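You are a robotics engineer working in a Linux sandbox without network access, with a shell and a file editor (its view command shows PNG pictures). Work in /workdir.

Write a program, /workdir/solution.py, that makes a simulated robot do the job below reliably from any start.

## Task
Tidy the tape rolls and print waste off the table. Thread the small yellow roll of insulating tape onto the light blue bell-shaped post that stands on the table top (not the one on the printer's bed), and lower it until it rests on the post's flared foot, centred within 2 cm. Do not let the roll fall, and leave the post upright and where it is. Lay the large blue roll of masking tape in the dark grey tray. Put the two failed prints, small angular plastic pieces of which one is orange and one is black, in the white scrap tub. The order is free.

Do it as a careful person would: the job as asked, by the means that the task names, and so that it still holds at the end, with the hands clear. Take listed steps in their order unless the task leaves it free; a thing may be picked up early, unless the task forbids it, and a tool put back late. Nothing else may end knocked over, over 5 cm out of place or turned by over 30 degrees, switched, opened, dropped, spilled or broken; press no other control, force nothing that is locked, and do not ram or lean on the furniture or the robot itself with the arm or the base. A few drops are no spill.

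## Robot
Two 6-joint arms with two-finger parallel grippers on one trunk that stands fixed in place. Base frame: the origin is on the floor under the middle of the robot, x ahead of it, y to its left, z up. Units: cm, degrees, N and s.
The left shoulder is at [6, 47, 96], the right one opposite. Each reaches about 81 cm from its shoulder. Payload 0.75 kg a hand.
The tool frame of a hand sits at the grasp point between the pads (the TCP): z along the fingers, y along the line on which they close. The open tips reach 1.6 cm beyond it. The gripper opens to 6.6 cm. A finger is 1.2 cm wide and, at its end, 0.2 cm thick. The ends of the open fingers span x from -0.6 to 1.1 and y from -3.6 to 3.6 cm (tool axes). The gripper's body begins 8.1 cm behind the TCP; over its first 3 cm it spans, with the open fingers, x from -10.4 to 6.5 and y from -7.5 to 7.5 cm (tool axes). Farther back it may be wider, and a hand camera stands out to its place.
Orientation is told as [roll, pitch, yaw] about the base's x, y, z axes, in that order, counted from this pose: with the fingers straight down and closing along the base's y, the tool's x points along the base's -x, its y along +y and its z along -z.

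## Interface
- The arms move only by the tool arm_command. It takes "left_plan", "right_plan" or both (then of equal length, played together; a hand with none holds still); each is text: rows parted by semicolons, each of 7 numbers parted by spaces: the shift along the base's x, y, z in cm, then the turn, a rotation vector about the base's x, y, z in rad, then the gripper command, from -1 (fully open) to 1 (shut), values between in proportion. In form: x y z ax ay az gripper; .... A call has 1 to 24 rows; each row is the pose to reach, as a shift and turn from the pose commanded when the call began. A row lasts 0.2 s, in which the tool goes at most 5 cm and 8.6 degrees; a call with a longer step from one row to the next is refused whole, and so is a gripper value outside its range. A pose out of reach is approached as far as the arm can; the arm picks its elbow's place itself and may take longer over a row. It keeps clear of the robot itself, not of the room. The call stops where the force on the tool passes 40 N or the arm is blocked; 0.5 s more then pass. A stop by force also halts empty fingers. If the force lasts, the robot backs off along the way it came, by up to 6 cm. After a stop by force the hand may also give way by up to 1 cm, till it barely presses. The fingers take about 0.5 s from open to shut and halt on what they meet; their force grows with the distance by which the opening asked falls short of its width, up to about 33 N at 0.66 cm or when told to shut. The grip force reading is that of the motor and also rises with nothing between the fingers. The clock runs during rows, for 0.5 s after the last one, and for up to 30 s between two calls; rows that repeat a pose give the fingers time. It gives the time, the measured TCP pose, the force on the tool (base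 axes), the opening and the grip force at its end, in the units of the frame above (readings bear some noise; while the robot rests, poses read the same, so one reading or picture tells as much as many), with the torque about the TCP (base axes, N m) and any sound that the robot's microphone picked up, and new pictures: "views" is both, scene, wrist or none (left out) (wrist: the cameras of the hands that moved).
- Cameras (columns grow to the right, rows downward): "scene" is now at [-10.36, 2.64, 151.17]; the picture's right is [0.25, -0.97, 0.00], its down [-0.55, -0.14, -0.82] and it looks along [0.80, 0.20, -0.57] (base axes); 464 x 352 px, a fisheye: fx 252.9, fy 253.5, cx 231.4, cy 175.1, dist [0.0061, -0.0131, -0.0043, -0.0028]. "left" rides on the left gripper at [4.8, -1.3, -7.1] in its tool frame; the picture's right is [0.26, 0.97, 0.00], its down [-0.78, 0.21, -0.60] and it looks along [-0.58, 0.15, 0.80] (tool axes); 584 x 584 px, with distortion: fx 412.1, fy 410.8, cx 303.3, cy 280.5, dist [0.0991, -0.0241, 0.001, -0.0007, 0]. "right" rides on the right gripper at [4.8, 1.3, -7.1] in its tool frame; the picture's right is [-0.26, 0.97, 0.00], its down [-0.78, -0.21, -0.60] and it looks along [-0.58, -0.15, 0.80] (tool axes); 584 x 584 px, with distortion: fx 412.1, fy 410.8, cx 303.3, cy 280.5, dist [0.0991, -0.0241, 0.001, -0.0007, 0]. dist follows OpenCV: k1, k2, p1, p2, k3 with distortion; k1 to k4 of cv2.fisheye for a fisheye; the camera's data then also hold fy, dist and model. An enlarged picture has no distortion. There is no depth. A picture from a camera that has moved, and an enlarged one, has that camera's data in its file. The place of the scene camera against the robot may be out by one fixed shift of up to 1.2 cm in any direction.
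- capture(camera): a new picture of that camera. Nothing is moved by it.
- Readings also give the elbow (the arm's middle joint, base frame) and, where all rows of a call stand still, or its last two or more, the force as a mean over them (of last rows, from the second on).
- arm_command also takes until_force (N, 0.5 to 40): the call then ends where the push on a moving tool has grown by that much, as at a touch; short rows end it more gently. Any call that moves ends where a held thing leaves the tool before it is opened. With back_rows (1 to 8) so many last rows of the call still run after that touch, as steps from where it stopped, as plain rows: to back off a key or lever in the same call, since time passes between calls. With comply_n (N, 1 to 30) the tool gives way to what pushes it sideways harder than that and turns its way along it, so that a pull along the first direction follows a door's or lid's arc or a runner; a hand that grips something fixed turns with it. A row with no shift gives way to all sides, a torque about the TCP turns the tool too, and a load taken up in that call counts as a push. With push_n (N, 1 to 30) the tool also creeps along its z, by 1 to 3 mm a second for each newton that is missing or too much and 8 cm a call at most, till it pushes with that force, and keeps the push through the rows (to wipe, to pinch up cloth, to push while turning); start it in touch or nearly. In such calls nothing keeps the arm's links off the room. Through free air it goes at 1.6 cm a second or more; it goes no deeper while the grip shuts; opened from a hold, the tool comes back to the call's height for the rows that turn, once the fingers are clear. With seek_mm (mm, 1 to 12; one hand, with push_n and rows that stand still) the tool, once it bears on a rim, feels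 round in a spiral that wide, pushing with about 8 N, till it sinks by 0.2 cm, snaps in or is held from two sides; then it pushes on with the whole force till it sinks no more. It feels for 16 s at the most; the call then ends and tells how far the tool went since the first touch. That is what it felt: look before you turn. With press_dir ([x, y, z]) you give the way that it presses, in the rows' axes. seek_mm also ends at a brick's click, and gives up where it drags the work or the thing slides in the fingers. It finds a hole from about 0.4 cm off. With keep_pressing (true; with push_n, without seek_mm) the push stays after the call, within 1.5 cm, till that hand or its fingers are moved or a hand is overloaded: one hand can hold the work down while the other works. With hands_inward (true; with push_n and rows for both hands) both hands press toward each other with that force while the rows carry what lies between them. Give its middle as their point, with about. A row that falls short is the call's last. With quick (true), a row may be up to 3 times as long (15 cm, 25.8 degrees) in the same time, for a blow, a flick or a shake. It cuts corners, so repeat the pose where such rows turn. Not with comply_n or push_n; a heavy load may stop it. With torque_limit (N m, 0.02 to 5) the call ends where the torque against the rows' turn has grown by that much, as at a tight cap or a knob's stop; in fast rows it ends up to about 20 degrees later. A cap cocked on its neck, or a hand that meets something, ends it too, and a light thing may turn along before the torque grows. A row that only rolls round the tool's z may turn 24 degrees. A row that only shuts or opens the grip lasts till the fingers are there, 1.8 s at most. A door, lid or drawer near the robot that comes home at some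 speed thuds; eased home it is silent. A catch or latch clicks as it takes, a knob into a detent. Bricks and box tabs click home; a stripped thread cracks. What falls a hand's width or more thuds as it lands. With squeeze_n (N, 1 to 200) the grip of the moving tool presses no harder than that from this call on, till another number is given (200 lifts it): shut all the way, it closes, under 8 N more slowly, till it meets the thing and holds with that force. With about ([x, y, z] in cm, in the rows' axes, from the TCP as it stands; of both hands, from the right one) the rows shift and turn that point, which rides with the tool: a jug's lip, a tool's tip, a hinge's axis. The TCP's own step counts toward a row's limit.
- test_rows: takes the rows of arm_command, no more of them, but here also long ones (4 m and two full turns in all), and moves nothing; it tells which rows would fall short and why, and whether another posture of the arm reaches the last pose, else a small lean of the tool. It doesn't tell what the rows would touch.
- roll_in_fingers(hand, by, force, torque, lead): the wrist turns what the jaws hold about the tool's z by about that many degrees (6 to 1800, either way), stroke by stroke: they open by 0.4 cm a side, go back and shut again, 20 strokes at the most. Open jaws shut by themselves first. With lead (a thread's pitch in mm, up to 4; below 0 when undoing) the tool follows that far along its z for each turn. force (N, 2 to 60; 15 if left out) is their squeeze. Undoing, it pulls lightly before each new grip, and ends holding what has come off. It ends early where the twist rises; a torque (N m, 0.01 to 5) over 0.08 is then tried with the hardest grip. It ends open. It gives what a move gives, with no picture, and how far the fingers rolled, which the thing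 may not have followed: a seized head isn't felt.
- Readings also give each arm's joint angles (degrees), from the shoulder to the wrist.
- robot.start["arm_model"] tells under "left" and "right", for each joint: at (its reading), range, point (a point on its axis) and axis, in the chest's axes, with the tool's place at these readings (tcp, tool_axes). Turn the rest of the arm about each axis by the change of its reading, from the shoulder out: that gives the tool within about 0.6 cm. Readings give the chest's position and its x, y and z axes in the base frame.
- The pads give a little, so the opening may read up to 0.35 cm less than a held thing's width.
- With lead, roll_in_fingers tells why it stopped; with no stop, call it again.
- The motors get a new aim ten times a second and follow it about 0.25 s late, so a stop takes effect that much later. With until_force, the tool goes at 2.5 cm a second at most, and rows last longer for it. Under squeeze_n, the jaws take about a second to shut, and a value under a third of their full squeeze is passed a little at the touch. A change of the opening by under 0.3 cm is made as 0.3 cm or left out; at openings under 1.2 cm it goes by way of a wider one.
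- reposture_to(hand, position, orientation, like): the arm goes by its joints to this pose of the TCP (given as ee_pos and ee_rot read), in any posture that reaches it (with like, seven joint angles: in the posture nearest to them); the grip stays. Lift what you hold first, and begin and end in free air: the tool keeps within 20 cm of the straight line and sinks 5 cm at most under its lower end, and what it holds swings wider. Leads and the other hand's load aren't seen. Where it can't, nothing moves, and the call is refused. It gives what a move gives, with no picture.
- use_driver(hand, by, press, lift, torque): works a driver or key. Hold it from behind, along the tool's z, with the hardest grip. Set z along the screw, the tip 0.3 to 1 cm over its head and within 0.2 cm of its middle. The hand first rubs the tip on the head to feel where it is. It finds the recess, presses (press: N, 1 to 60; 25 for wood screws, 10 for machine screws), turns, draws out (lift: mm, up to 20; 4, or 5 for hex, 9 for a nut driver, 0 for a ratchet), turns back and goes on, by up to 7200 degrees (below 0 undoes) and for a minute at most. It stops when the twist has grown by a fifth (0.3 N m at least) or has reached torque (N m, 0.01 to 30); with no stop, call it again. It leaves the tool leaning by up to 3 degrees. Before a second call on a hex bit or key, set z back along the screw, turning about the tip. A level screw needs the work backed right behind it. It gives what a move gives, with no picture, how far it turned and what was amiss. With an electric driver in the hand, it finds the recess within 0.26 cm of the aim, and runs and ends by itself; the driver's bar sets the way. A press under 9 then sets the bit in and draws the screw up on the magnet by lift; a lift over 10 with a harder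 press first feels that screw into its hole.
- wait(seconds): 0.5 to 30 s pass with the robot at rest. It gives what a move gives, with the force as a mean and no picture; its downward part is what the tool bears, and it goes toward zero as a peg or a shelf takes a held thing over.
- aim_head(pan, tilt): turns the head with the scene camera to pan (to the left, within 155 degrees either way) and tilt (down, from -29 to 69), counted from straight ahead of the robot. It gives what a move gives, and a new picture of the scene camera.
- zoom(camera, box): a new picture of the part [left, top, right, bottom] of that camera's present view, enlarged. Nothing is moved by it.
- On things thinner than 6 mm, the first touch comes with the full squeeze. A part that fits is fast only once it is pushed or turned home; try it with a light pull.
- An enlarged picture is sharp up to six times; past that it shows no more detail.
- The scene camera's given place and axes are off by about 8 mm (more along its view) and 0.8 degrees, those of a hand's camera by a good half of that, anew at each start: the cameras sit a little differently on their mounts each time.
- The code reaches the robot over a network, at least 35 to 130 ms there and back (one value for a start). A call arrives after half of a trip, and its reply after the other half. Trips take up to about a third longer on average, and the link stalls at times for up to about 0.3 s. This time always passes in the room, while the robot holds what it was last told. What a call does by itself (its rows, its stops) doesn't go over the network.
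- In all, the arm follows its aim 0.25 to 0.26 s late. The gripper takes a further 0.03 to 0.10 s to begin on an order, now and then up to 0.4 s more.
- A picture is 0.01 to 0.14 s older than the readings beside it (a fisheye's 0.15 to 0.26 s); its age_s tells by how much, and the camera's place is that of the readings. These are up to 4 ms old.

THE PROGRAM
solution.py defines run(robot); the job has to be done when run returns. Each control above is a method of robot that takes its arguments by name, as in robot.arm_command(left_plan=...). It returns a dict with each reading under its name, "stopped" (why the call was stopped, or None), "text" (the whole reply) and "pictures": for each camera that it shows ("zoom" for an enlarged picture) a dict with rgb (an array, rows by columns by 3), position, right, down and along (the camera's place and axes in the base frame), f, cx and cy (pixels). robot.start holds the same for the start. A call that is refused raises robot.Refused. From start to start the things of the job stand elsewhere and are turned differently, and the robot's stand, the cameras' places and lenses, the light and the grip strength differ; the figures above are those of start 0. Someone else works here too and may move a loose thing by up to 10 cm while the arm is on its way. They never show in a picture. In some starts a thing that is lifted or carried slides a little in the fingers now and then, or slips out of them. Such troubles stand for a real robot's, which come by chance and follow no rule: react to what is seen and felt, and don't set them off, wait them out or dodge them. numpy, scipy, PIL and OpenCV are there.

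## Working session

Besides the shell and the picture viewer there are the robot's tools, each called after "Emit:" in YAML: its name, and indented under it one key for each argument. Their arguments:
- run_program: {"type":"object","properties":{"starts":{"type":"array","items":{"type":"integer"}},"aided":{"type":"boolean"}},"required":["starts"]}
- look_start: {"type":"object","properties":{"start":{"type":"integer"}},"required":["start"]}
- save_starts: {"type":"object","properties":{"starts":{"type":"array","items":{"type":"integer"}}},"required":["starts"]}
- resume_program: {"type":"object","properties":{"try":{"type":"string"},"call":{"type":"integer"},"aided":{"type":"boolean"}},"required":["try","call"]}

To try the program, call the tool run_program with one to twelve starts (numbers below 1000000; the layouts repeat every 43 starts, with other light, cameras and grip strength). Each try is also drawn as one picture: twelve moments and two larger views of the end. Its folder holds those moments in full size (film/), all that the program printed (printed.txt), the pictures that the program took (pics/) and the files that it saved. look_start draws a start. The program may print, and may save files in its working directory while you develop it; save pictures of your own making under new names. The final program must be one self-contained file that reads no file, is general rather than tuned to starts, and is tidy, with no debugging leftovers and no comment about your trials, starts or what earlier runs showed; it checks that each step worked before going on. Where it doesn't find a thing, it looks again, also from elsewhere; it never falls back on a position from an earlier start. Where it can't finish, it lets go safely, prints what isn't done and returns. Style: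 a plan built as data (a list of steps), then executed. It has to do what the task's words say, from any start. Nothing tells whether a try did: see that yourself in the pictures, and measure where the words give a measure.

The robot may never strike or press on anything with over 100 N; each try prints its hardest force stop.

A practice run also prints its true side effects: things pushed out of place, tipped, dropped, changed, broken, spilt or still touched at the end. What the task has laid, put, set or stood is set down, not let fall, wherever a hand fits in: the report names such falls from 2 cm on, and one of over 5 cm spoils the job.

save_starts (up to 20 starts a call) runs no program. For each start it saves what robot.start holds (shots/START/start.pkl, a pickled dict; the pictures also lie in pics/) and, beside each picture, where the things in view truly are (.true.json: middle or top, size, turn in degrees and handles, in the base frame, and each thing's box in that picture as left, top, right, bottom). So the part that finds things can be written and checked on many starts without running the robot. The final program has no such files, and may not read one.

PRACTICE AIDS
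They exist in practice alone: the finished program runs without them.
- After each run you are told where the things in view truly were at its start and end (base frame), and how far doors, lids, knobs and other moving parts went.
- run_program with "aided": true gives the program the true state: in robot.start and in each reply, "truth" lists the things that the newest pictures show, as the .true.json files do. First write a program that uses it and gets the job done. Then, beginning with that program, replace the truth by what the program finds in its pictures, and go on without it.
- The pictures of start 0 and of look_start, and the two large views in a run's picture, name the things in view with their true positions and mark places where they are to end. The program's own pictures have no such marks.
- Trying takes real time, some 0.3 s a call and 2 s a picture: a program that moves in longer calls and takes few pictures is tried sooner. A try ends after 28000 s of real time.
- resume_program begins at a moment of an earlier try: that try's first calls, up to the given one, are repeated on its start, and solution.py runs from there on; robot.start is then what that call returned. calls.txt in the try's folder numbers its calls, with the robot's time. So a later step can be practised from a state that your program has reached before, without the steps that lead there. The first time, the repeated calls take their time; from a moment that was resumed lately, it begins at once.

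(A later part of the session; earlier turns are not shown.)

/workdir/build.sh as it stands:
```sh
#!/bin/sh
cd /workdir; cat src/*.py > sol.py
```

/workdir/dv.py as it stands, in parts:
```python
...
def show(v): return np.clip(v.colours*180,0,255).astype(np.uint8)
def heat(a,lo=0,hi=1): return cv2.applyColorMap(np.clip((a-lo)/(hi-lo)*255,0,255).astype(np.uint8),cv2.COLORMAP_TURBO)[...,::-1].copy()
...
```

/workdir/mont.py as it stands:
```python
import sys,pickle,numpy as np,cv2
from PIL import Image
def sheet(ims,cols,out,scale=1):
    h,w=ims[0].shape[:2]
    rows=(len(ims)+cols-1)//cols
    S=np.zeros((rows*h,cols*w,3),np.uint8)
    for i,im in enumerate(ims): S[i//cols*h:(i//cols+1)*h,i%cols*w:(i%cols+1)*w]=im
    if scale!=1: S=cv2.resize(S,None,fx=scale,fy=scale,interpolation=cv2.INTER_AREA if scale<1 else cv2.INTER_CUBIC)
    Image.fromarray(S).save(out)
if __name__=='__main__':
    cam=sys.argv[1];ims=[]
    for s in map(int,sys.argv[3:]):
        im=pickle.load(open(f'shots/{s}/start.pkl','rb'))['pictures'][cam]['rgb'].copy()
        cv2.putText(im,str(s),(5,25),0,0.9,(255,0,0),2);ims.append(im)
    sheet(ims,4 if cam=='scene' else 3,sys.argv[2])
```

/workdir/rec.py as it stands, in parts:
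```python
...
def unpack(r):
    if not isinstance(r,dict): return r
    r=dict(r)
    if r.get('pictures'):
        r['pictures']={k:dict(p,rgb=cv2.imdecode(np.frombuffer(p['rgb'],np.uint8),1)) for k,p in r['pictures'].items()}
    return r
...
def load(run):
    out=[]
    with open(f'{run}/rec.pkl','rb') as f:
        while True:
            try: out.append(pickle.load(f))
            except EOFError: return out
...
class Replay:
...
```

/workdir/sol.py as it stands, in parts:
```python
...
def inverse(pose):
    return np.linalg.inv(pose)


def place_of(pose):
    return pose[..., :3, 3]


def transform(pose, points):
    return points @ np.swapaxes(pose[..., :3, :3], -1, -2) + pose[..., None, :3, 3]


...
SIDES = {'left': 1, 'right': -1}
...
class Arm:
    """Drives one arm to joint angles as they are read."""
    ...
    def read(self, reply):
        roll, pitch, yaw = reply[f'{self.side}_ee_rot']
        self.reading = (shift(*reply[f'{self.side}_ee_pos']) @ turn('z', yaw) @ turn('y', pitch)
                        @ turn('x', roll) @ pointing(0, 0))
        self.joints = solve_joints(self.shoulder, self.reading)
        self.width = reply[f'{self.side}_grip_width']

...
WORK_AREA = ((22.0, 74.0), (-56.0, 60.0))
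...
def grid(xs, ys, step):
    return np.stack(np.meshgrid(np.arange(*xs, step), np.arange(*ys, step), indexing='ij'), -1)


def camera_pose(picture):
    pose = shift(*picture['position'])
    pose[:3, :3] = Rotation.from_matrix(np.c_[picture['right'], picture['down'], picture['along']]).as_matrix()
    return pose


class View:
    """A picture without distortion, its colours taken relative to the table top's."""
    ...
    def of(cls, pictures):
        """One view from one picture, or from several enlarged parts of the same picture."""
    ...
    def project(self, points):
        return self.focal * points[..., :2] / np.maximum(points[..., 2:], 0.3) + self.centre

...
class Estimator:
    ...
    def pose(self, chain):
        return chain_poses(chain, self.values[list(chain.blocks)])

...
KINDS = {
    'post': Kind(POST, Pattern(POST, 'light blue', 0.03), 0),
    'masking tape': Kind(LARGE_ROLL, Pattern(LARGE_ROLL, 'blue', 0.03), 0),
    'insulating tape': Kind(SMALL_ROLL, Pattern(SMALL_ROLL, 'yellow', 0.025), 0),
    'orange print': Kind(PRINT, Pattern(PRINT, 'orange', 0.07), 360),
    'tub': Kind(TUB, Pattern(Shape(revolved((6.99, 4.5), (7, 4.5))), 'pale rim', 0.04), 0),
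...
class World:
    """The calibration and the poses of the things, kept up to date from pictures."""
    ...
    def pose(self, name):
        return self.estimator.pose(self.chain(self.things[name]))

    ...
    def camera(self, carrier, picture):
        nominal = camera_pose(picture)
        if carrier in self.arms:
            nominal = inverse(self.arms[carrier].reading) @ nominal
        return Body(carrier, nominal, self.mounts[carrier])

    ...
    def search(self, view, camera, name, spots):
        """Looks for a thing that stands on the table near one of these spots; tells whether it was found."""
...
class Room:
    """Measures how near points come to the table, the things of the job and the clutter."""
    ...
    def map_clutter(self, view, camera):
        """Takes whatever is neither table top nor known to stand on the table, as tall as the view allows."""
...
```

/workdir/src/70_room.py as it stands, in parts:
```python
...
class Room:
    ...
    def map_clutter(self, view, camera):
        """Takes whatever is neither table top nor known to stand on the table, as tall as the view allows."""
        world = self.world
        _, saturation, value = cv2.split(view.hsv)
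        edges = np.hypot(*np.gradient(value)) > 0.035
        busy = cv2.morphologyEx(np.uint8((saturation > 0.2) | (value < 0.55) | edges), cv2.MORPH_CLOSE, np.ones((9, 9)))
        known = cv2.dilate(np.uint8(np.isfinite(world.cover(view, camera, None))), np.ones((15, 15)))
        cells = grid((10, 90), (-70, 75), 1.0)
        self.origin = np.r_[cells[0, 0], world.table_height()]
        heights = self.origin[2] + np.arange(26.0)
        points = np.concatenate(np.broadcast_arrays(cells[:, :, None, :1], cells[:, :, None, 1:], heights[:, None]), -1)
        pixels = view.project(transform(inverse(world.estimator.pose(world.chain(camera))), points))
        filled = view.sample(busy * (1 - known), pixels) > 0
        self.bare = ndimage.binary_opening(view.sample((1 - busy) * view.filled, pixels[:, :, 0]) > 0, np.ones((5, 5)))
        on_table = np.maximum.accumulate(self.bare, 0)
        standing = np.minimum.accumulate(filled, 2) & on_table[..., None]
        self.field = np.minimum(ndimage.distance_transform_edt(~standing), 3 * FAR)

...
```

```bash
cd /workdir; cat rec.py dv.py a5.py solution.py; cat tab.txt | head -50; ls runs runs/011_start1 shots/0 shots/0/pics
```

```text
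"""dev only: recording proxy and replay"""
import pickle, cv2, numpy as np, copy
def pack(r):
    if not isinstance(r,dict): return r
    r=dict(r)
    if r.get('pictures'):
        r['pictures']={k:dict(p,rgb=cv2.imencode('.png',p['rgb'],[cv2.IMWRITE_PNG_COMPRESSION,1])[1].tobytes()) for k,p in r['pictures'].items()}
    return r
def unpack(r):
    if not isinstance(r,dict): return r
    r=dict(r)
    if r.get('pictures'):
        r['pictures']={k:dict(p,rgb=cv2.imdecode(np.frombuffer(p['rgb'],np.uint8),1)) for k,p in r['pictures'].items()}
    return r
class Rec:
    def __init__(s,robot):
        s._r=robot; s.start=robot.start; s.Refused=robot.Refused; s.f=open('rec.pkl','wb'); s.n=0; s._put('start',{},robot.start)
    def _put(s,name,kw,r): pickle.dump((name,kw,pack(r)),s.f); s.f.flush()
    def __getattr__(s,name):
        def call(**kw):
            try: r=getattr(s._r,name)(**kw)
            except s._r.Refused as e: s._put(name,kw,'REFUSED '+str(e)); raise
            s.n+=1; s._put(name,kw,r); return r
        return call
def load(run):
    out=[]
    with open(f'{run}/rec.pkl','rb') as f:
        while True:
            try: out.append(pickle.load(f))
            except EOFError: return out
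class End(BaseException): pass
class Replay:
    class Refused(Exception): pass
    def __init__(s,run): s.L=load(run); s.start=unpack(s.L[0][2]); s.n=0
    def __getattr__(s,name):
        def call(**kw):
            s.n+=1
            if s.n>=len(s.L) or s.L[s.n][0]!=name: raise End(f'call {s.n}: {name}')
            r=s.L[s.n][2]
            if isinstance(r,str): raise s.Refused(r)
            return unpack(r)
        return call
import glob,numpy as np,cv2
from rec import *
from sol import *
from mont import sheet
np.set_printoptions(precision=2,suppress=True,linewidth=200)
def views(d):
    R=load(d); S=View.of([unpack(r)['pictures']['zoom'] for n,kw,r in R if n=='zoom'][:3])
    W=[View.of([unpack(r)['pictures'][kw['camera']]]) for n,kw,r in R if n=='capture']
    return S,W
def show(v): return np.clip(v.colours*180,0,255).astype(np.uint8)
def heat(a,lo=0,hi=1): return cv2.applyColorMap(np.clip((a-lo)/(hi-lo)*255,0,255).astype(np.uint8),cv2.COLORMAP_TURBO)[...,::-1].copy()
import sol,time
LAST=[]
_fit=sol.fit_outline
def fit_spy(view,clear,pattern,pose,expected,cov):
    f=_fit(view,clear,pattern,pose,expected,cov); LAST.append((clear,pattern,pose,expected,f)); return f
sol.fit_outline=fit_spy
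def draw(im,view,shape,pose,col,clear=None):
    P,n=outline(view,shape,pose,160); uv=view.project(P)
    ok=np.ones(len(P)) if clear is None else view.sample(clear,uv)
    for u,o in zip(uv,ok):
        if abs(u).max()<5000: cv2.circle(im,tuple(np.int32(u*4).tolist()),4,col if o else (128,128,0),-1,shift=2)
TN={'post':'light blue printed post','masking tape':'masking tape','insulating tape':'insulating tape','orange print':'failed print','black print':'failed print','tub':'scrap tub','tray':'finished parts tray'}
def err(W,name,truth):
    T=W.pose(name); c=transform(T,np.array([[0,0.2,1.25] if 'print' in name else KINDS[name].shape.middle]))[0]
    ts=[t for t in truth if t['name']==TN[name]]
    if not ts: return np.zeros(4)*np.nan
    t=min(ts,key=lambda t:length(np.array(t['centre'])-c)); sy=KINDS[name].symmetry
    return np.r_[c-t['centre'],((heading_of(T[:3,0])-t['yaw']+sy/2)%sy-sy/2) if sy else 0]
from dv import *
import sys
ims=[];wims=[]
for d in sorted(glob.glob('runs/011*'))[int(sys.argv[1]):int(sys.argv[2])]:
    R=load(d); rb=Replay(d); arms={s:Arm(rb,s) for s in SIDES}; W=World(arms); Z=[]; truth=[]; print(d)
    for n,kw,r in R[1:]:
        r=unpack(r)
        if 'left_ee_pos' in r:
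            for a in arms.values(): a.read(r)
        if n=='zoom':
            Z.append(r['pictures']['zoom']); truth+=r['truth']
            if len(Z)==3:
                v=View.of(Z); cam=W.camera('head',Z[0]); im=show(v); t0=time.time(); o=[]
                for name in KINDS:
                    LAST.clear(); ok=W.search(v,cam,name,grid(*WORK_AREA,9).reshape(-1,2)+4)
                    o.append(f"{name[:4]} {ok:d} {max([l[4].support for l in LAST if l[4]] or [0]):.2f}")
                    if ok: draw(im,v,KINDS[name].pattern.shape,W.estimator.expect(W.chain(cam),W.chain(W.things[name]))[0],(255,0,0))
                ims.append(cv2.resize(im,(1300,470))); print(' | '.join(o),'%.1fs'%(time.time()-t0))
        if n=='capture':
            s=kw['camera']; v=View.of([r['pictures'][s]]); cam=W.camera(s,r['pictures'][s]); im=show(v); o=[]; W.estimator.time+=1; t0=time.time()
            for name in ['fingers']+list(W.things):
                LAST.clear(); ok=W.confirm(v,cam,name)
                if LAST:
                    c,p,st,ex,f=LAST[-1]; o.append(f"{name[:4]} {'+' if ok else 'NO'}"+(f" {f.support:.2f} {f.surprise:.0f}" if f else ''))
                    draw(im,v,p.shape,f.pose if f else st,(0,255,0) if ok else (255,0,0),c)
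            for nm,lv in (('tray',TRAY.cavity[:2]),('tub',list(TUB.cavity[:2])+[TUB.lofts[0][0]])):
                for l in lv:
                    for u in v.project(transform(W.estimator.expect(W.chain(cam),W.chain(W.things[nm]))[0],along_loop(section(l),0.6)[0])):
                        if abs(u).max()<2000: cv2.circle(im,tuple(np.int32(u*4).tolist()),3,(255,0,255),-1,shift=2)
            wims.append(cv2.resize(im,(584,584))); print('  ',s[0],' | '.join(o),'%.1fs'%(time.time()-t0))
    if len(sys.argv)>3: print({n[:4]:np.round(err(W,n,truth),1).tolist() for n in W.things})
sheet(ims,2,'v/a.png',0.7); sheet(wims[:15],5,'v/b.png',0.66); sheet([w[:330,60:540] for i,w in enumerate(wims[:20]) if i%5 in(2,4)][2:8],3,'v/c.png',1.35)
import sys; sys.path.insert(0,'/workdir')
from sol import *
from rec import Rec
import pickle
def run(robot):
    truth0=robot.start.get('truth'); robot=Rec(robot); arms={s:Arm(robot,s) for s in SIDES}; log=[]
    for a in arms.values(): a.reset(a.home); log.append(('reset',a.side,a.joints-a.home))
    robot.aim_head(pan=0,tilt=45); T={}
    for box in ([48,112,178,242],[159,108,304,253],[286,112,416,242]):
        r=robot.zoom(camera='scene',box=box)
        for t in r['truth']: T.setdefault(t['name'],[]).append(np.array(t['centre']))
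    def go(a,q,tag):
        n=int(max(np.abs(q-a.joints).max()/4,1))+1
        a.follow([a.joints+(q-a.joints)*f for f in np.arange(1,n+1)/n]); log.append((tag,a.side,a.joints-q,gap(a.reading,a.tool(q)),a.friction.terms.copy()))
    rng=np.random.default_rng(1)
    def look(a,p,tilt,dist):
        for k in range(30):
            P=shift(*p)@pointing(heading_of(p-a.shoulder),tilt+k)@turn('y',-20)@shift(z=-dist)@turn('y',20)@shift(-4.8,0,7.1)
            P[2,3]=max(P[2,3],110); q=solve_joints(a.shoulder,P)
            if (q>JOINT_LOW+5).all() and (q<JOINT_HIGH).all(): break
            if q[2]<20: dist+=.5
        else: return
        go(a,q,'far'); robot.capture(camera=a.side)
    a=arms['right']
    look(a,np.mean(T['failed print'],0),5,28); look(a,T['failed print'][0],10,24); look(a,T['scrap tub'][0],15,27); go(a,a.home,'home')
    a=arms['left']
    look(a,T['masking tape'][0],10,28); look(a,T['finished parts tray'][0],15,30); go(a,a.home,'home')
    pickle.dump(log,open('log.pkl','wb'))
0 [14.3, 34.6] [30.83, 17.44, 115.69] [30.07, -46.98, 115.83] [-10.4   2.6 151.2]
     bed cleaner spray [57.0, -34.0, 101.2] [9.9, 5.2, 22.5] 60.0 0
     failed print [28.8, -11.1, 91.3] [4.4, 3.4, 2.5] 60.0 0
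     failed print [40.5, -4.9, 91.3] [4.4, 3.4, 2.5] -16.0 0
     finished parts tray [58.5, 10.5, 91.4] [20.0, 13.0, 2.8] -88.0 0
     insulating tape [34.1, 23.0, 90.9] [6.2, 6.2, 1.9] 12.0 0
     light blue printed post [31.4, 9.8, 96.9] [6.3, 6.3, 13.8] -90.0 0
     masking tape [36.6, 39.6, 91.2] [11.2, 11.2, 2.5] -62.0 0
     scrap tub [61.3, -6.2, 93.5] [9.4, 9.2, 7.0] -90.0 0
1 [24.4, 46.3] [29.66, 19.48, 115.66] [30.05, -47.01, 115.82] [-12.    4.  149.1]
     bed cleaner spray [57.0, -29.0, 101.2] [9.9, 5.2, 22.5] 60.0 0
     failed print [32.7, -4.5, 91.3] [4.4, 3.4, 2.5] 5.0 0
     failed print [36.2, -13.3, 91.3] [4.4, 3.4, 2.5] -80.0 0
     finished parts tray [58.5, 15.5, 91.4] [20.0, 13.0, 2.8] -88.0 0
     insulating tape [42.0, 25.9, 90.9] [6.2, 6.2, 1.9] -178.0 0
     light blue printed post [40.1, 14.8, 96.9] [6.3, 6.3, 13.8] -90.0 0
     masking tape [45.0, 42.2, 91.2] [11.2, 11.2, 2.5] 0.0 0
     scrap tub [51.7, -1.4, 93.5] [9.4, 9.2, 7.0] 1.0 0
2 [21.9, 43.4] [30.22, 18.51, 115.62] [30.05, -47.03, 115.89] [-11.5   3.7 149.6]
     bed cleaner spray [62.0, -29.0, 101.2] [9.9, 5.2, 22.5] 60.0 0
     failed print [35.6, -7.0, 91.3] [4.4, 3.4, 2.5] -59.0 0
     failed print [48.6, -2.4, 91.3] [4.4, 3.4, 2.5] 13.0 0
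     finished parts tray [62.3, 14.6, 91.4] [20.0, 13.0, 2.8] 91.0 0
     insulating tape [35.5, 27.0, 90.9] [6.2, 6.2, 1.9] 13.0 0
     light blue printed post [40.0, 4.5, 96.9] [6.3, 6.3, 13.8] -90.0 0
     masking tape [40.0, 42.5, 91.2] [11.2, 11.2, 2.5] -111.0 0
     scrap tub [63.0, -2.0, 93.5] [9.4, 9.2, 7.0] -90.0 0
3 [4.0, 64.6] [30.0, 47.0, 115.82] [28.28, -21.32, 115.67] [-13.6   0.5 146.4]
     failed print [39.1, -30.7, 91.3] [4.4, 3.4, 2.5] -91.0 0
     failed print [44.6, -41.2, 91.3] [4.4, 3.4, 2.5] -124.0 0
     finished parts tray [58.5, -14.5, 91.4] [20.0, 13.0, 2.8] -88.0 0
     hex key [55.0, 39.0, 90.2] [9.5, 3.6, 0.5] -78.0 0
     insulating tape [41.6, 1.7, 90.9] [6.2, 6.2, 1.9] 142.0 0
     light blue printed post [47.0, -19.9, 96.9] [6.3, 6.3, 13.8] -90.0 0
     masking tape [41.2, 21.3, 91.2] [11.2, 11.2, 2.5] 79.0 0
     printed gear [55.0, 65.0, 90.8] [4.8, 4.8, 1.6] -90.0 0
     printed gear [59.8, 69.5, 90.8] [4.8, 4.8, 1.6] -53.0 0
     printed test cube [58.5, 56.0, 91.0] [2.0, 2.0, 2.0] 21.0 0
     scrap tub [58.0, -32.0, 93.5] [9.4, 9.2, 7.0] -90.0 0
4 [17.1, 29.4] [26.24, 12.41, 115.72] [27.17, -10.15, 115.58] [-10.2   3.2 152.2]
     failed print [45.8, -5.8, 91.3] [4.4, 3.4, 2.5] 38.0 0
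     failed print [47.2, -21.1, 91.3] [4.4, 3.4, 2.5] -6.0 0
     filament curl [56.4, -11.8, 91.1] [1.9, 1.9, 1.4] 0.0 0
     finished parts tray [58.5, 5.5, 91.4] [20.0, 13.0, 2.8] -88.0 0
     insulating tape [35.2, 8.5, 90.9] [6.2, 6.2, 1.9] 43.0 0
     light blue printed post [36.0, -5.8, 96.9] [6.3, 6.3, 13.8] -90.0 0
     masking tape [35.7, 26.9, 91.2] [11.2, 11.2, 2.5] 118.0 0
     scrap tub [54.5, -11.8, 93.5] [9.4, 9.2, 7.0] 0.0 0
5 [-3.9, 38.3] [30.03, 46.97, 115.84] [30.61, -28.58, 115.72] [-10.4  -0.7 150.5]
     bed cleaner spray [57.0, -59.0, 101.2] [9.9, 5.2, 22.5] 60.0 0
runs:
002_start1
005_start1
006_start1
007_start1
008_start10
008_start11
008_start27
009_start11
009_start27
010_start2
011_start46
011_start48
011_start52
011_start57
011_start58
011_start59
011_start69
011_start77
011_start81
011_start83

shots/0:
pics
start.pkl

shots/0/pics:
000_left.json
000_left.png
000_left.true.json
000_right.json
000_right.png
000_right.true.json
000_scene.json
000_scene.png
000_scene.true.jsonls: cannot access 'runs/011_start1': No such file or directory
```

View /workdir/start0/pics/000_scene.png

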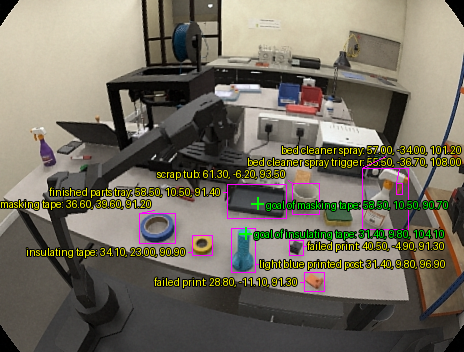

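```bash
cd /workdir; ./build.sh; python3 a5.py 0 3 e 2>&1 | tail -30; cat mont.py; python3 -c "
import json,glob
for s in range(43):
    t=json.load(open(f'shots/{s}/pics/000_scene.true.json'))
    if s==0: print(type(t), str(t)[:600])
"
```

```text
runs/011_start46
post 1 1.00 | mask 1 1.00 | insu 1 0.91 | oran 1 0.99 | tub 1 1.00 | tray 1 0.68 | blac 1 0.98 4.8s
   r fing + 1.00 4 | oran + 0.99 13 | tub + 0.99 3 | tray + 0.79 1 | blac + 0.98 1 0.2s
   r fing + 0.98 1 | post + 0.99 2 | oran + 0.99 4 | tub + 1.00 0 | tray + 0.77 2 | blac + 0.99 1 0.2s
   r fing + 0.86 1 | tub + 1.00 2 | tray + 0.73 2 0.1s
   l fing + 0.93 10 | mask + 1.00 8 | tray + 0.86 4 0.2s
   l fing + 0.91 2 | post + 1.00 2 | tub + 1.00 2 | tray + 0.82 18 0.1s
{'post': [-0.4, 0.5, 0.1, 0.0], 'mask': [-0.4, 0.7, 0.1, 0.0], 'insu': [-0.4, 0.5, 0.1, 0.0], 'oran': [-0.4, 0.4, 0.0, 1.5], 'tub': [-0.6, 0.5, 0.1, 0.0], 'tray': [-0.6, 0.6, 0.1, 0.4], 'blac': [-0.4, 0.4, 0.0, 1.2]}
runs/011_start48
post 1 1.00 | mask 1 1.00 | insu 1 0.95 | oran 1 0.99 | tub 1 1.00 | tray 1 0.82 | blac 1 0.99 4.1s
   r fing + 0.96 6 | oran + 0.98 4 | tub + 1.00 6 | tray + 0.86 1 | blac + 0.99 3 0.2s
   r fing + 0.95 1 | oran + 0.99 2 | tub + 1.00 2 | tray + 0.92 0 | blac + 1.00 1 0.2s
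   r fing + 0.95 1 | tub + 1.00 1 | tray + 0.84 5 0.1s
   l fing + 0.96 6 | mask + 1.00 1 | tray + 0.74 1 0.2s
   l fing + 0.84 2 | post + 1.00 2 | oran + 0.96 5 | tub + 1.00 3 | tray + 0.80 2 0.2s
{'post': [0.6, 0.0, -0.1, 0.0], 'mask': [0.7, 0.2, -0.1, 0.0], 'insu': [0.6, 0.1, -0.1, 0.0], 'oran': [0.6, 0.0, -0.2, -1.7], 'tub': [0.5, 0.0, -0.1, 0.0], 'tray': [0.6, 0.1, -0.1, -0.2], 'blac': [0.6, 0.1, -0.2, -0.9]}
runs/011_start52
post 1 1.00 | mask 1 1.00 | insu 1 0.90 | oran 1 1.00 | tub 1 1.00 | tray 1 0.95 | blac 1 0.98 5.2s
   r fing + 0.98 3 | oran + 0.92 3 | tub + 1.00 2 | tray + 0.90 0 | blac + 0.98 3 0.2s
   r fing + 0.98 1 | post + 0.99 2 | oran + 1.00 5 | tub + 1.00 1 | tray + 0.94 0 | blac + 0.91 3 0.2s
   r fing + 1.00 2 | tub + 1.00 1 | tray + 0.94 1 0.1s
   l fing + 0.98 3 | mask + 0.99 3 | tray + 0.98 2 0.2s
   l fing + 0.79 2 | tray + 0.89 1 0.1s
{'post': [-0.3, 0.4, 0.2, 0.0], 'mask': [-0.6, 0.5, 0.2, 0.0], 'insu': [-0.3, 0.5, 0.2, 0.0], 'oran': [-0.2, 0.4, 0.1, 1.1], 'tub': [-0.3, 0.5, 0.2, 0.0], 'tray': [-0.4, 0.6, 0.2, 0.3], 'blac': [-0.1, 0.4, 0.1, 1.0]}
import sys,pickle,numpy as np,cv2
from PIL import Image
def sheet(ims,cols,out,scale=1):
    h,w=ims[0].shape[:2]
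    rows=(len(ims)+cols-1)//cols
    S=np.zeros((rows*h,cols*w,3),np.uint8)
    for i,im in enumerate(ims): S[i//cols*h:(i//cols+1)*h,i%cols*w:(i%cols+1)*w]=im
    if scale!=1: S=cv2.resize(S,None,fx=scale,fy=scale,interpolation=cv2.INTER_AREA if scale<1 else cv2.INTER_CUBIC)
    Image.fromarray(S).save(out)
if __name__=='__main__':
    cam=sys.argv[1];ims=[]
    for s in map(int,sys.argv[3:]):
        im=pickle.load(open(f'shots/{s}/start.pkl','rb'))['pictures'][cam]['rgb'].copy()
        cv2.putText(im,str(s),(5,25),0,0.9,(255,0,0),2);ims.append(im)
    sheet(ims,4 if cam=='scene' else 3,sys.argv[2])
<class 'dict'> {'time_s': 0.0, 'things': [{'name': 'insulating tape', 'centre': [34.1, 23.0, 90.9], 'size': [6.2, 6.2, 1.9], 'yaw': 12.0, 'tilt': 0, 'foot_top_z': [90.0, 91.9], 'box': [192, 235, 212, 255]}, {'name': 'light blue printed post', 'centre': [31.4, 9.8, 96.9], 'size': [6.3, 6.3, 13.8], 'yaw': -90.0, 'tilt': 0, 'foot_top_z': [90.0, 103.8], 'box': [231, 228, 255, 272]}, {'name': 'masking tape', 'centre': [36.6, 39.6, 91.2], 'size': [11.2, 11.2, 2.5], 'yaw': -62.0, 'tilt': 0, 'foot_top_z': [90.0, 92.5], 'box': [139, 213, 175, 243]}, {'name': 'finished parts tray', 'centre': [58.5, 10.5, 91.4], 'size'
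```

View /workdir/v/b.png

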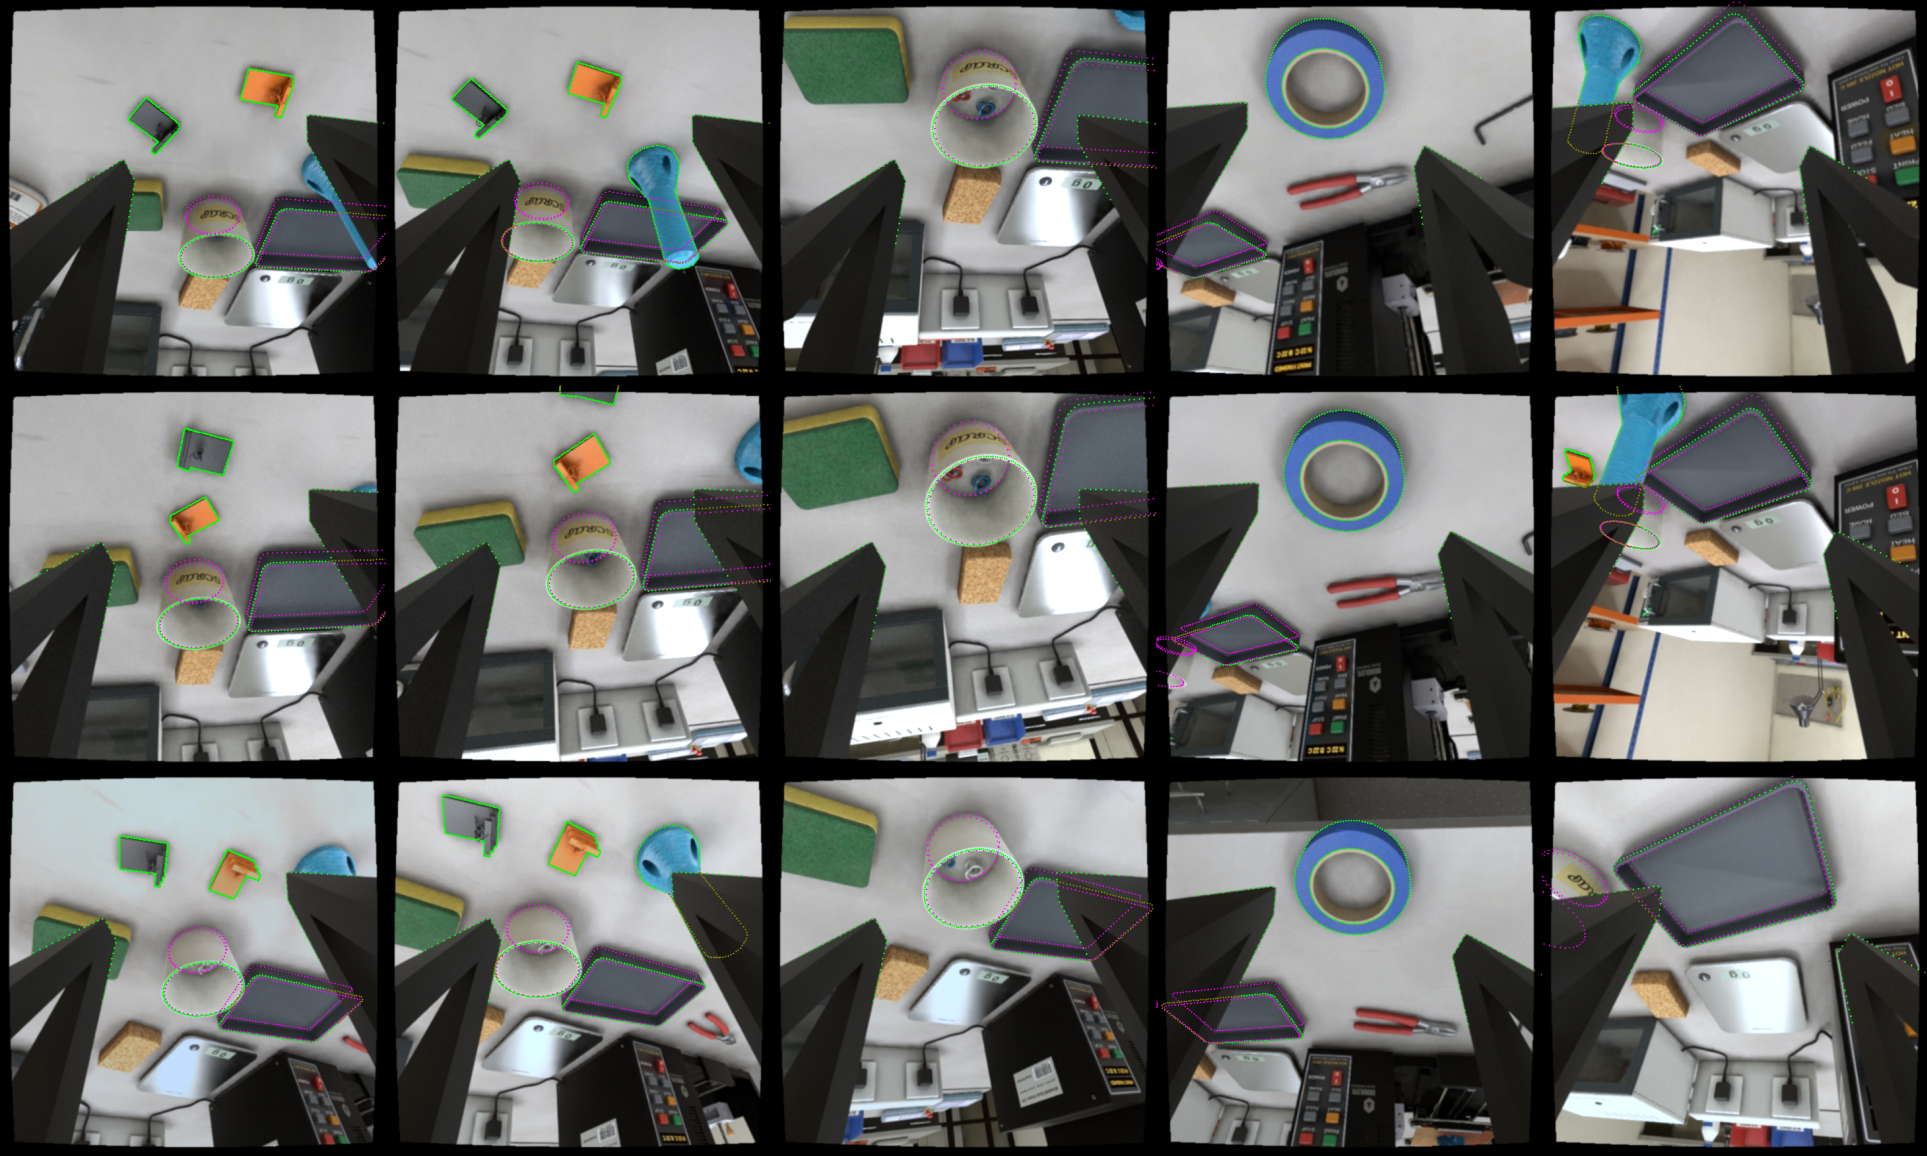

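View /workdir/v/a.png

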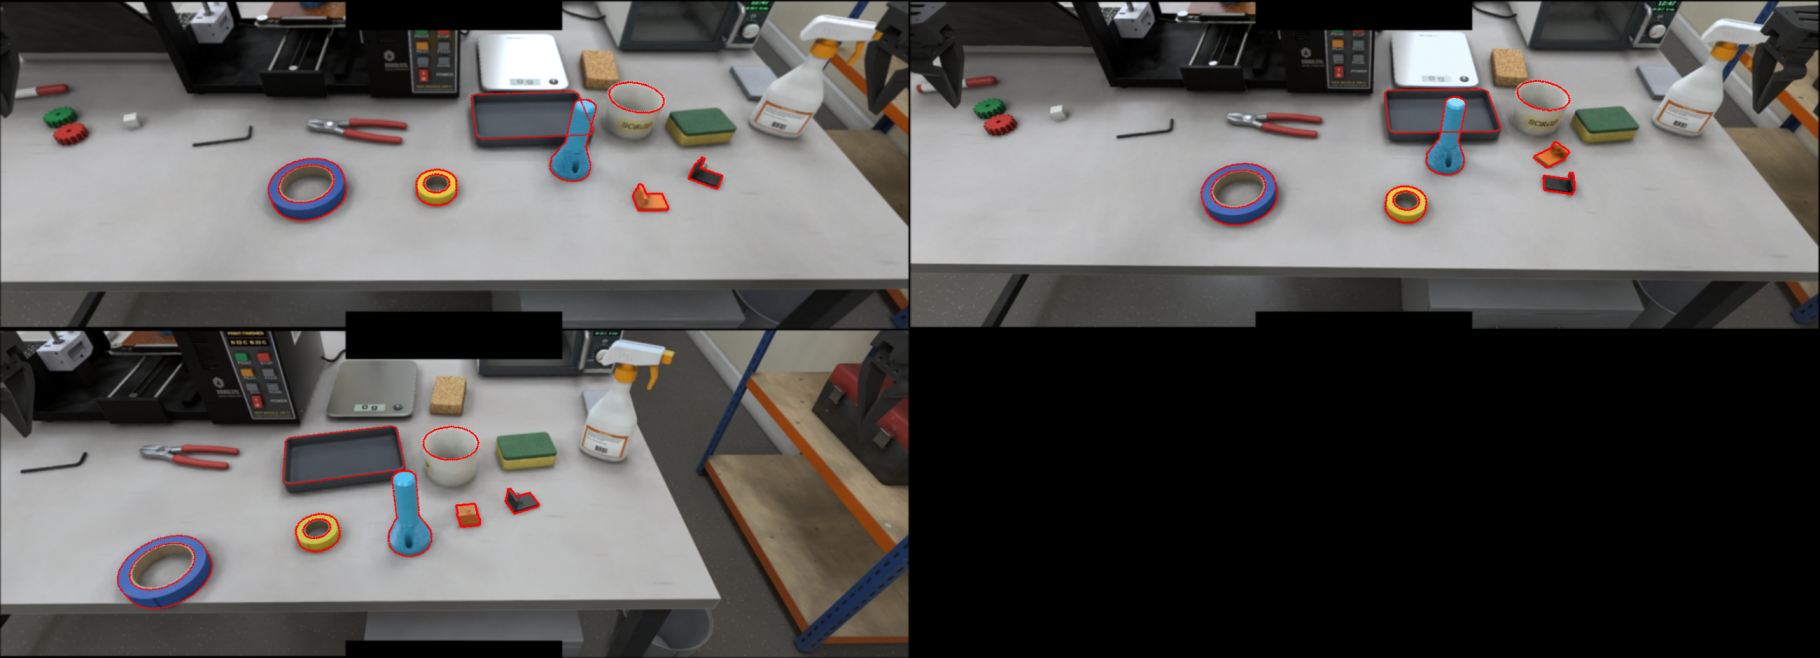

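```bash
cd /workdir; cat > b1.py <<'EOF'
from dv import *
import sys,pickle
ims=[]
for d in sorted(glob.glob('runs/011*'))[int(sys.argv[1]):int(sys.argv[2])]:
    R=load(d); rb=Replay(d); arms={s:Arm(rb,s) for s in SIDES}; W=World(arms); Z=[]
    for n,kw,r in R[1:]:
        r=unpack(r)
        if 'left_ee_pos' in r:
            for a in arms.values(): a.read(r)
        if n=='zoom':
            Z.append(r['pictures']['zoom'])
            if len(Z)==3: break
    v=View.of(Z); cam=W.camera('head',Z[0])
    for name in KINDS: W.search(v,cam,name,grid(*WORK_AREA,9).reshape(-1,2)+4)
    t0=time.time(); room=Room(W); room.map_clutter(v,cam); print(d,time.time()-t0)
    h=(room.field<=0).sum(2); im=heat(h,0,26); im[room.bare&(h==0)]=(200,200,200)
    im=cv2.resize(im[::-1,::-1],None,fx=5,fy=5,interpolation=cv2.INTER_NEAREST)
    for name in W.things:
        p=place_of(W.pose(name)); cv2.putText(im,name[:3],(int((75-p[1])*5)-12,int((90-p[0])*5)),0,0.5,(255,0,255),2)
    ims.append(np.concatenate([im,cv2.resize(show(v),(1100,400))],1))
sheet(ims,1,'v/a.png',0.9)
EOF
python3 b1.py 0 4
```

```text
runs/011_start46 0.06449174880981445
runs/011_start48 0.060832977294921875
runs/011_start52 0.05536341667175293
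runs/011_start57 0.059128761291503906
```

View /workdir/v/a.png

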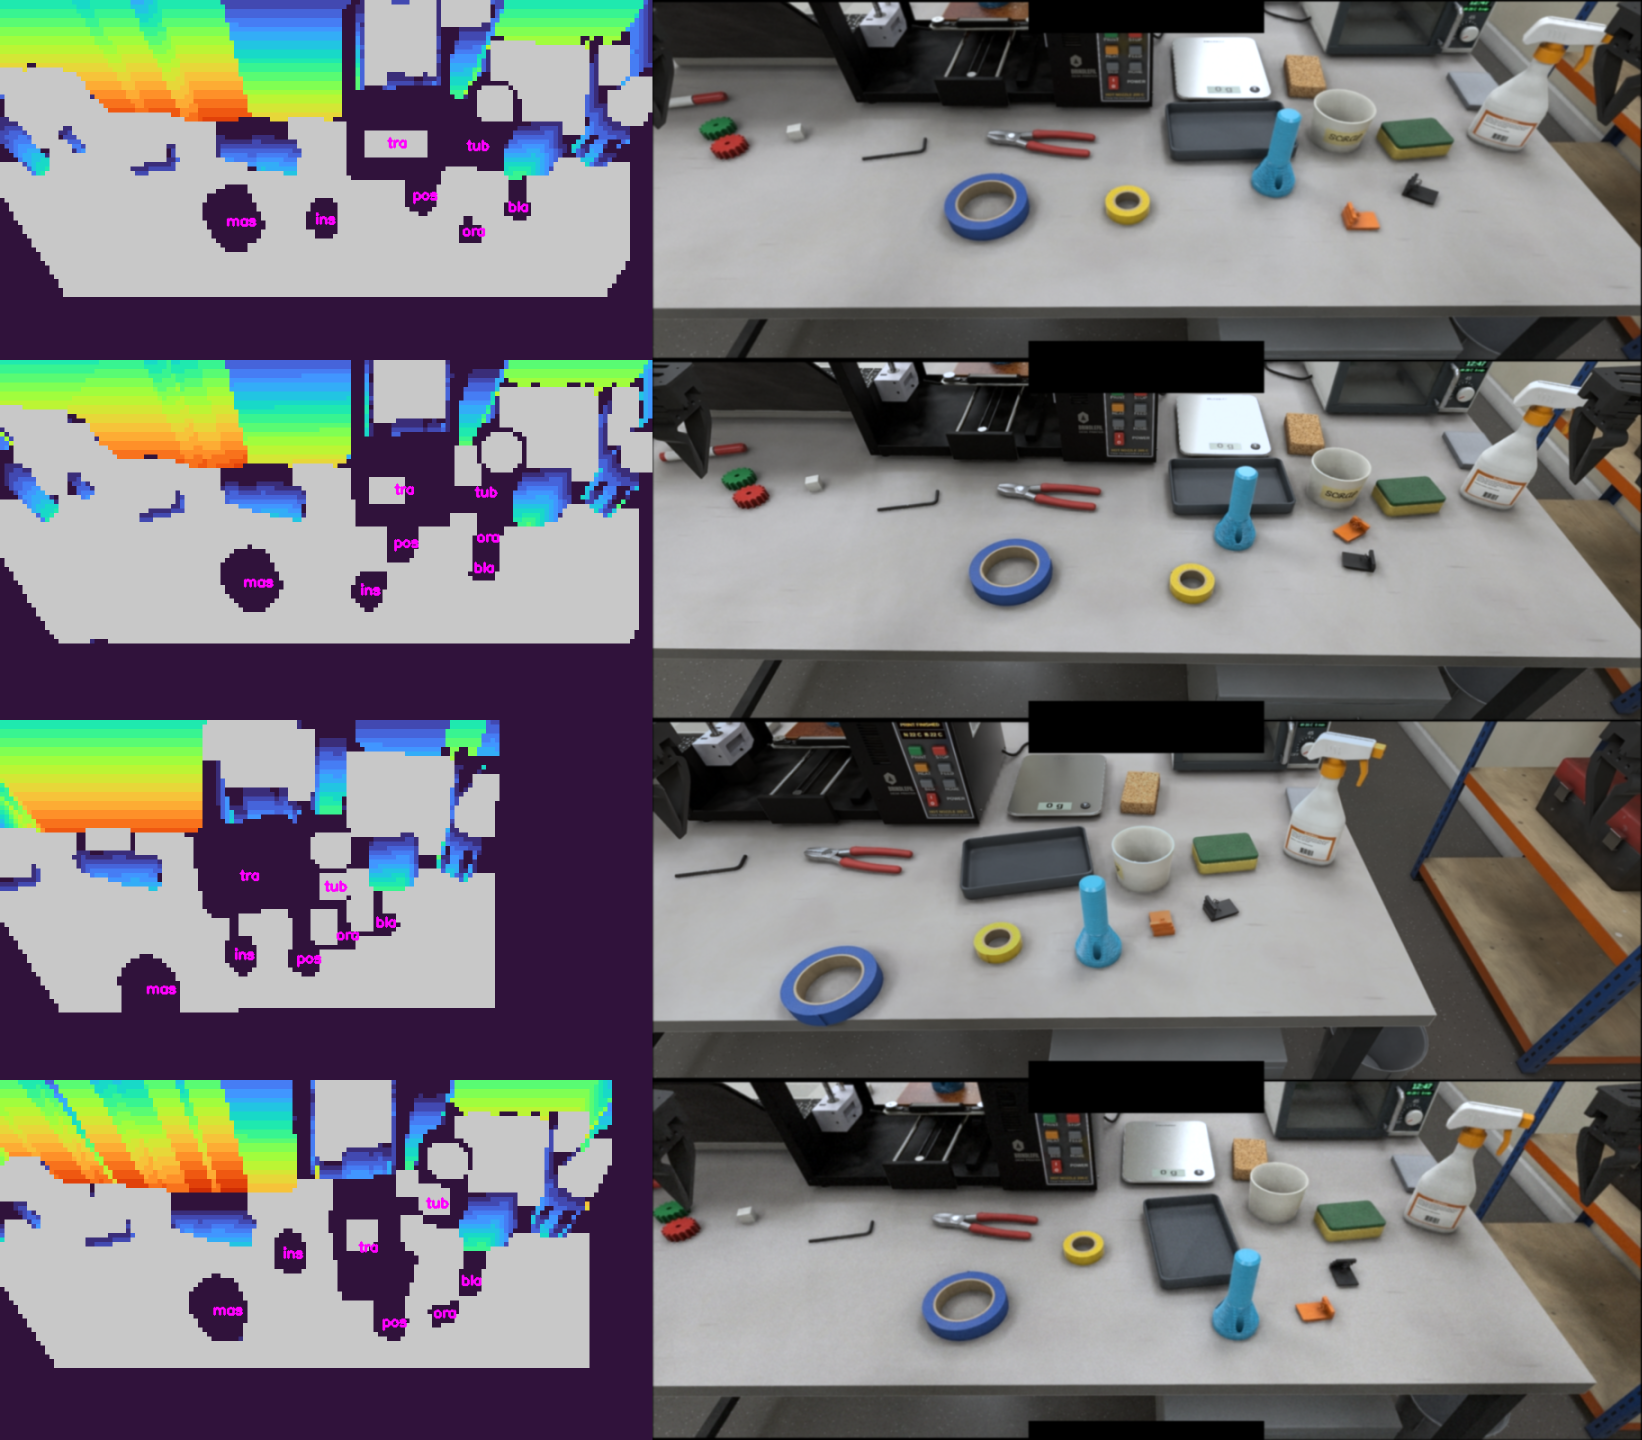

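```bash
cd /workdir; cat > b2.py <<'EOF'
from dv import *
import sys,pickle
ims=[]
for d in sorted(glob.glob('runs/011*')):
    R=load(d); Z=[unpack(r)['pictures']['zoom'] for n,kw,r in R if n=='zoom'][:3]
    v=View.of(Z)
    _,s,val=cv2.split(v.hsv)
    sm=cv2.GaussianBlur(v.colours,(0,0),1.5)
    e=np.sqrt((np.gradient(sm,axis=0)**2+np.gradient(sm,axis=1)**2).mean(2))
    T=inverse(camera_pose(Z[0]))
    sp=[t for n,kw,r in R if n=='zoom' for t in r['truth'] if t['name']=='bed cleaner spray']
    if not sp: continue
    u=np.int32(v.project(transform(T,np.array([sp[0]['centre']])))[0])
    pad=lambda a: np.pad(a,((200,200),(200,200),(0,0)))[u[1]+40:u[1]+360,u[0]+40:u[0]+330]
    ims.append(np.concatenate([pad(show(v)),pad(heat(e,0,0.02))],0))
sheet(ims,5,'v/a.png',1.1)
EOF
python3 b2.py
```

```text
(no output)
```

View /workdir/v/a.png

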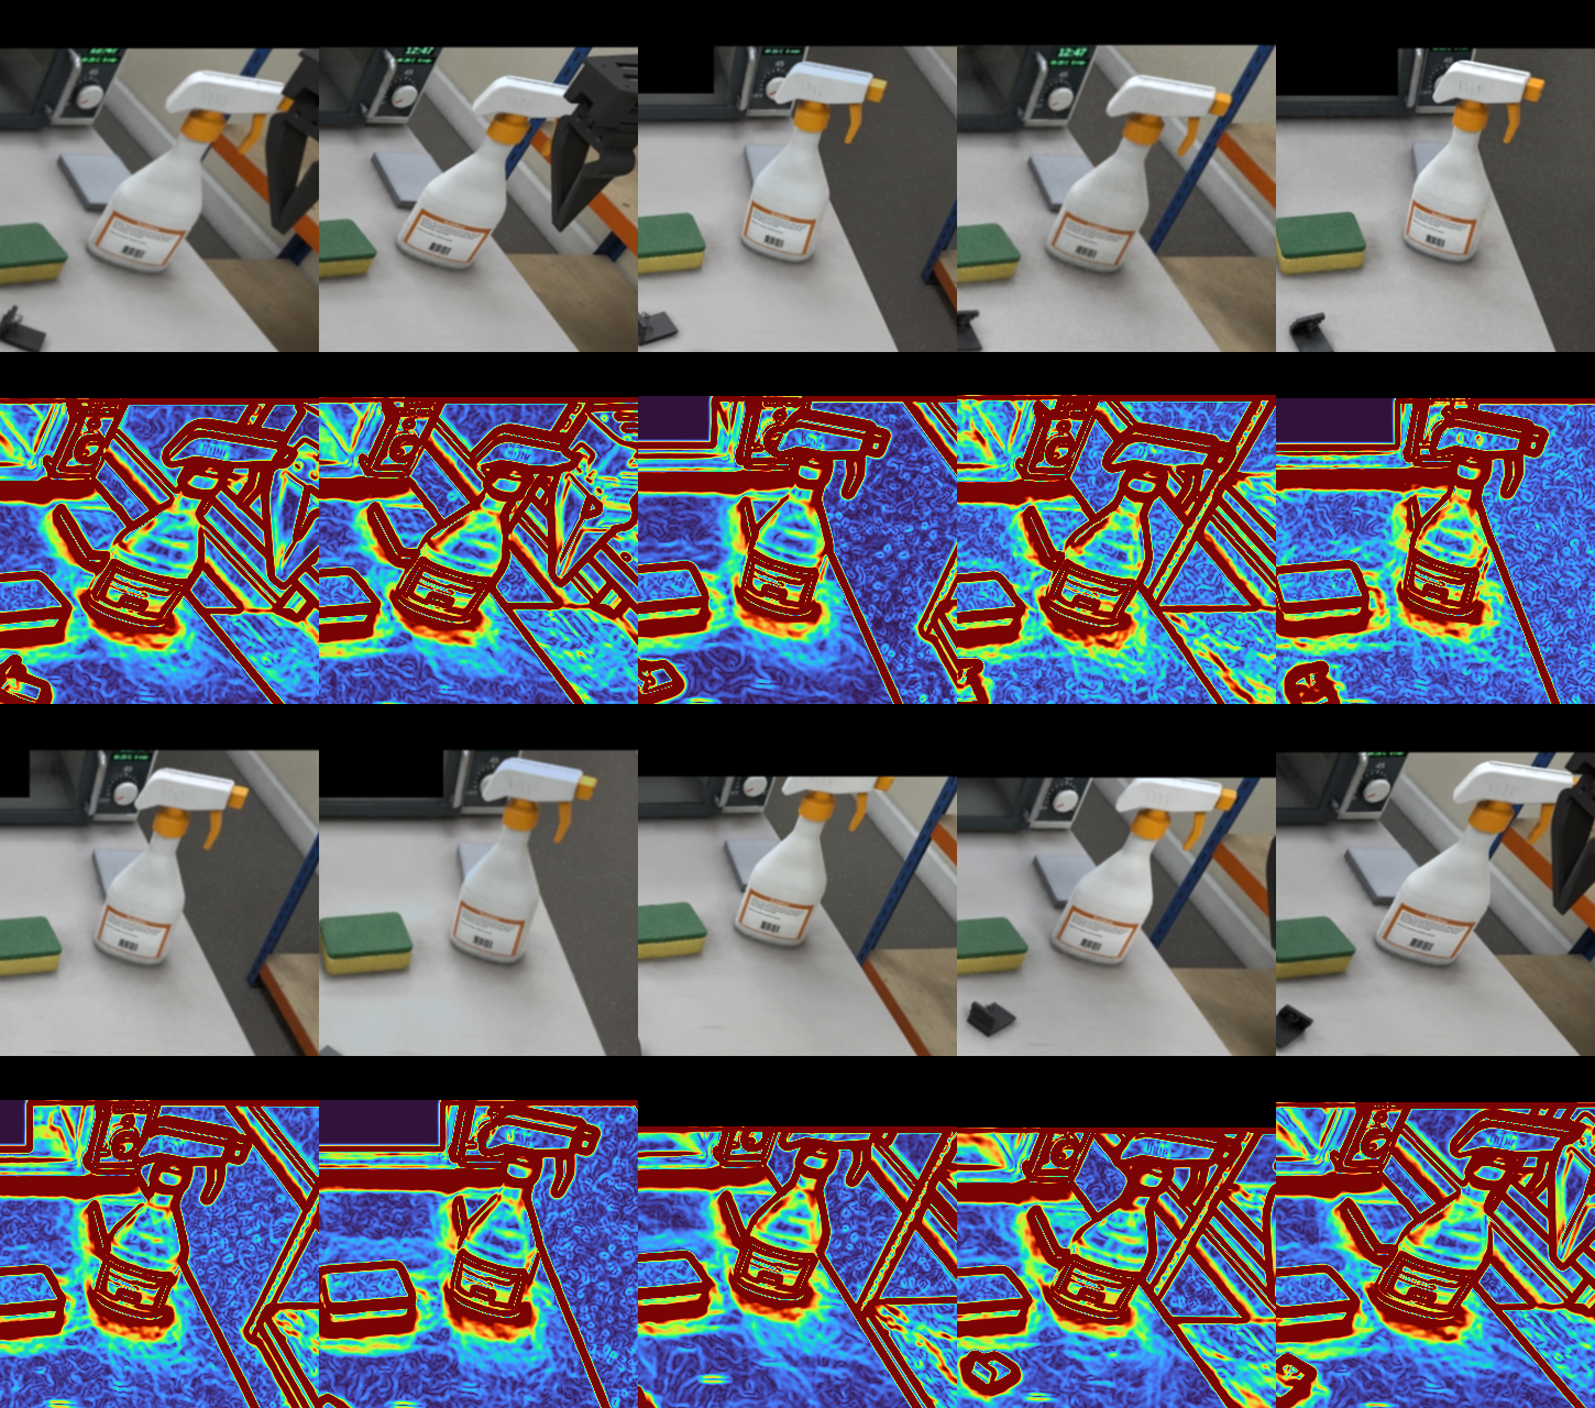

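```bash
cd /workdir; python3 - <<'EOF'
import re
s=open('src/70_room.py').read()
old=s[s.index("        _, saturation, value = cv2.split(view.hsv)"):s.index("        known = cv2.dilate")]
new='''        _, saturation, value = cv2.split(view.hsv)
        slope = np.hypot(*np.gradient(cv2.GaussianBlur(view.colours, (0, 0), 1.5), axis=(0, 1))).mean(2)
        plain = (saturation < 0.2) & (value > 0.55) & (slope < 0.018)
        regions, _ = ndimage.label(ndimage.binary_opening(plain, np.ones((9, 9))))
        wide = np.bincount(regions.ravel()) > (view.focal / 14) ** 2
        busy = 1 - cv2.dilate(np.uint8(wide[regions] & (regions > 0)), np.ones((7, 7)))
'''
s=s.replace(old,new); open('src/70_room.py','w').write(s)
EOF
./build.sh; sed -i 's/print(d,time.time()-t0)/print(d,time.time()-t0,v.focal)/; s/ims.append(np.concatenate.*/ims.append(im)/; s/sheet(ims,1,.*/sheet(ims,3,"v\/a.png",0.8)/' b1.py; python3 b1.py 0 9
```

```text
runs/011_start46 0.12269020080566406 692.5666666666666
runs/011_start48 0.11107158660888672 692.5666666666666
runs/011_start52 0.10538697242736816 692.5666666666666
runs/011_start57 0.1118769645690918 692.5666666666666
runs/011_start58 0.11203813552856445 692.5666666666666
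runs/011_start59 0.11901068687438965 692.5666666666666
runs/011_start69 0.09937143325805664 692.5666666666666
runs/011_start77 0.11449503898620605 692.5666666666666
runs/011_start81 0.11457657814025879 692.5666666666666
```

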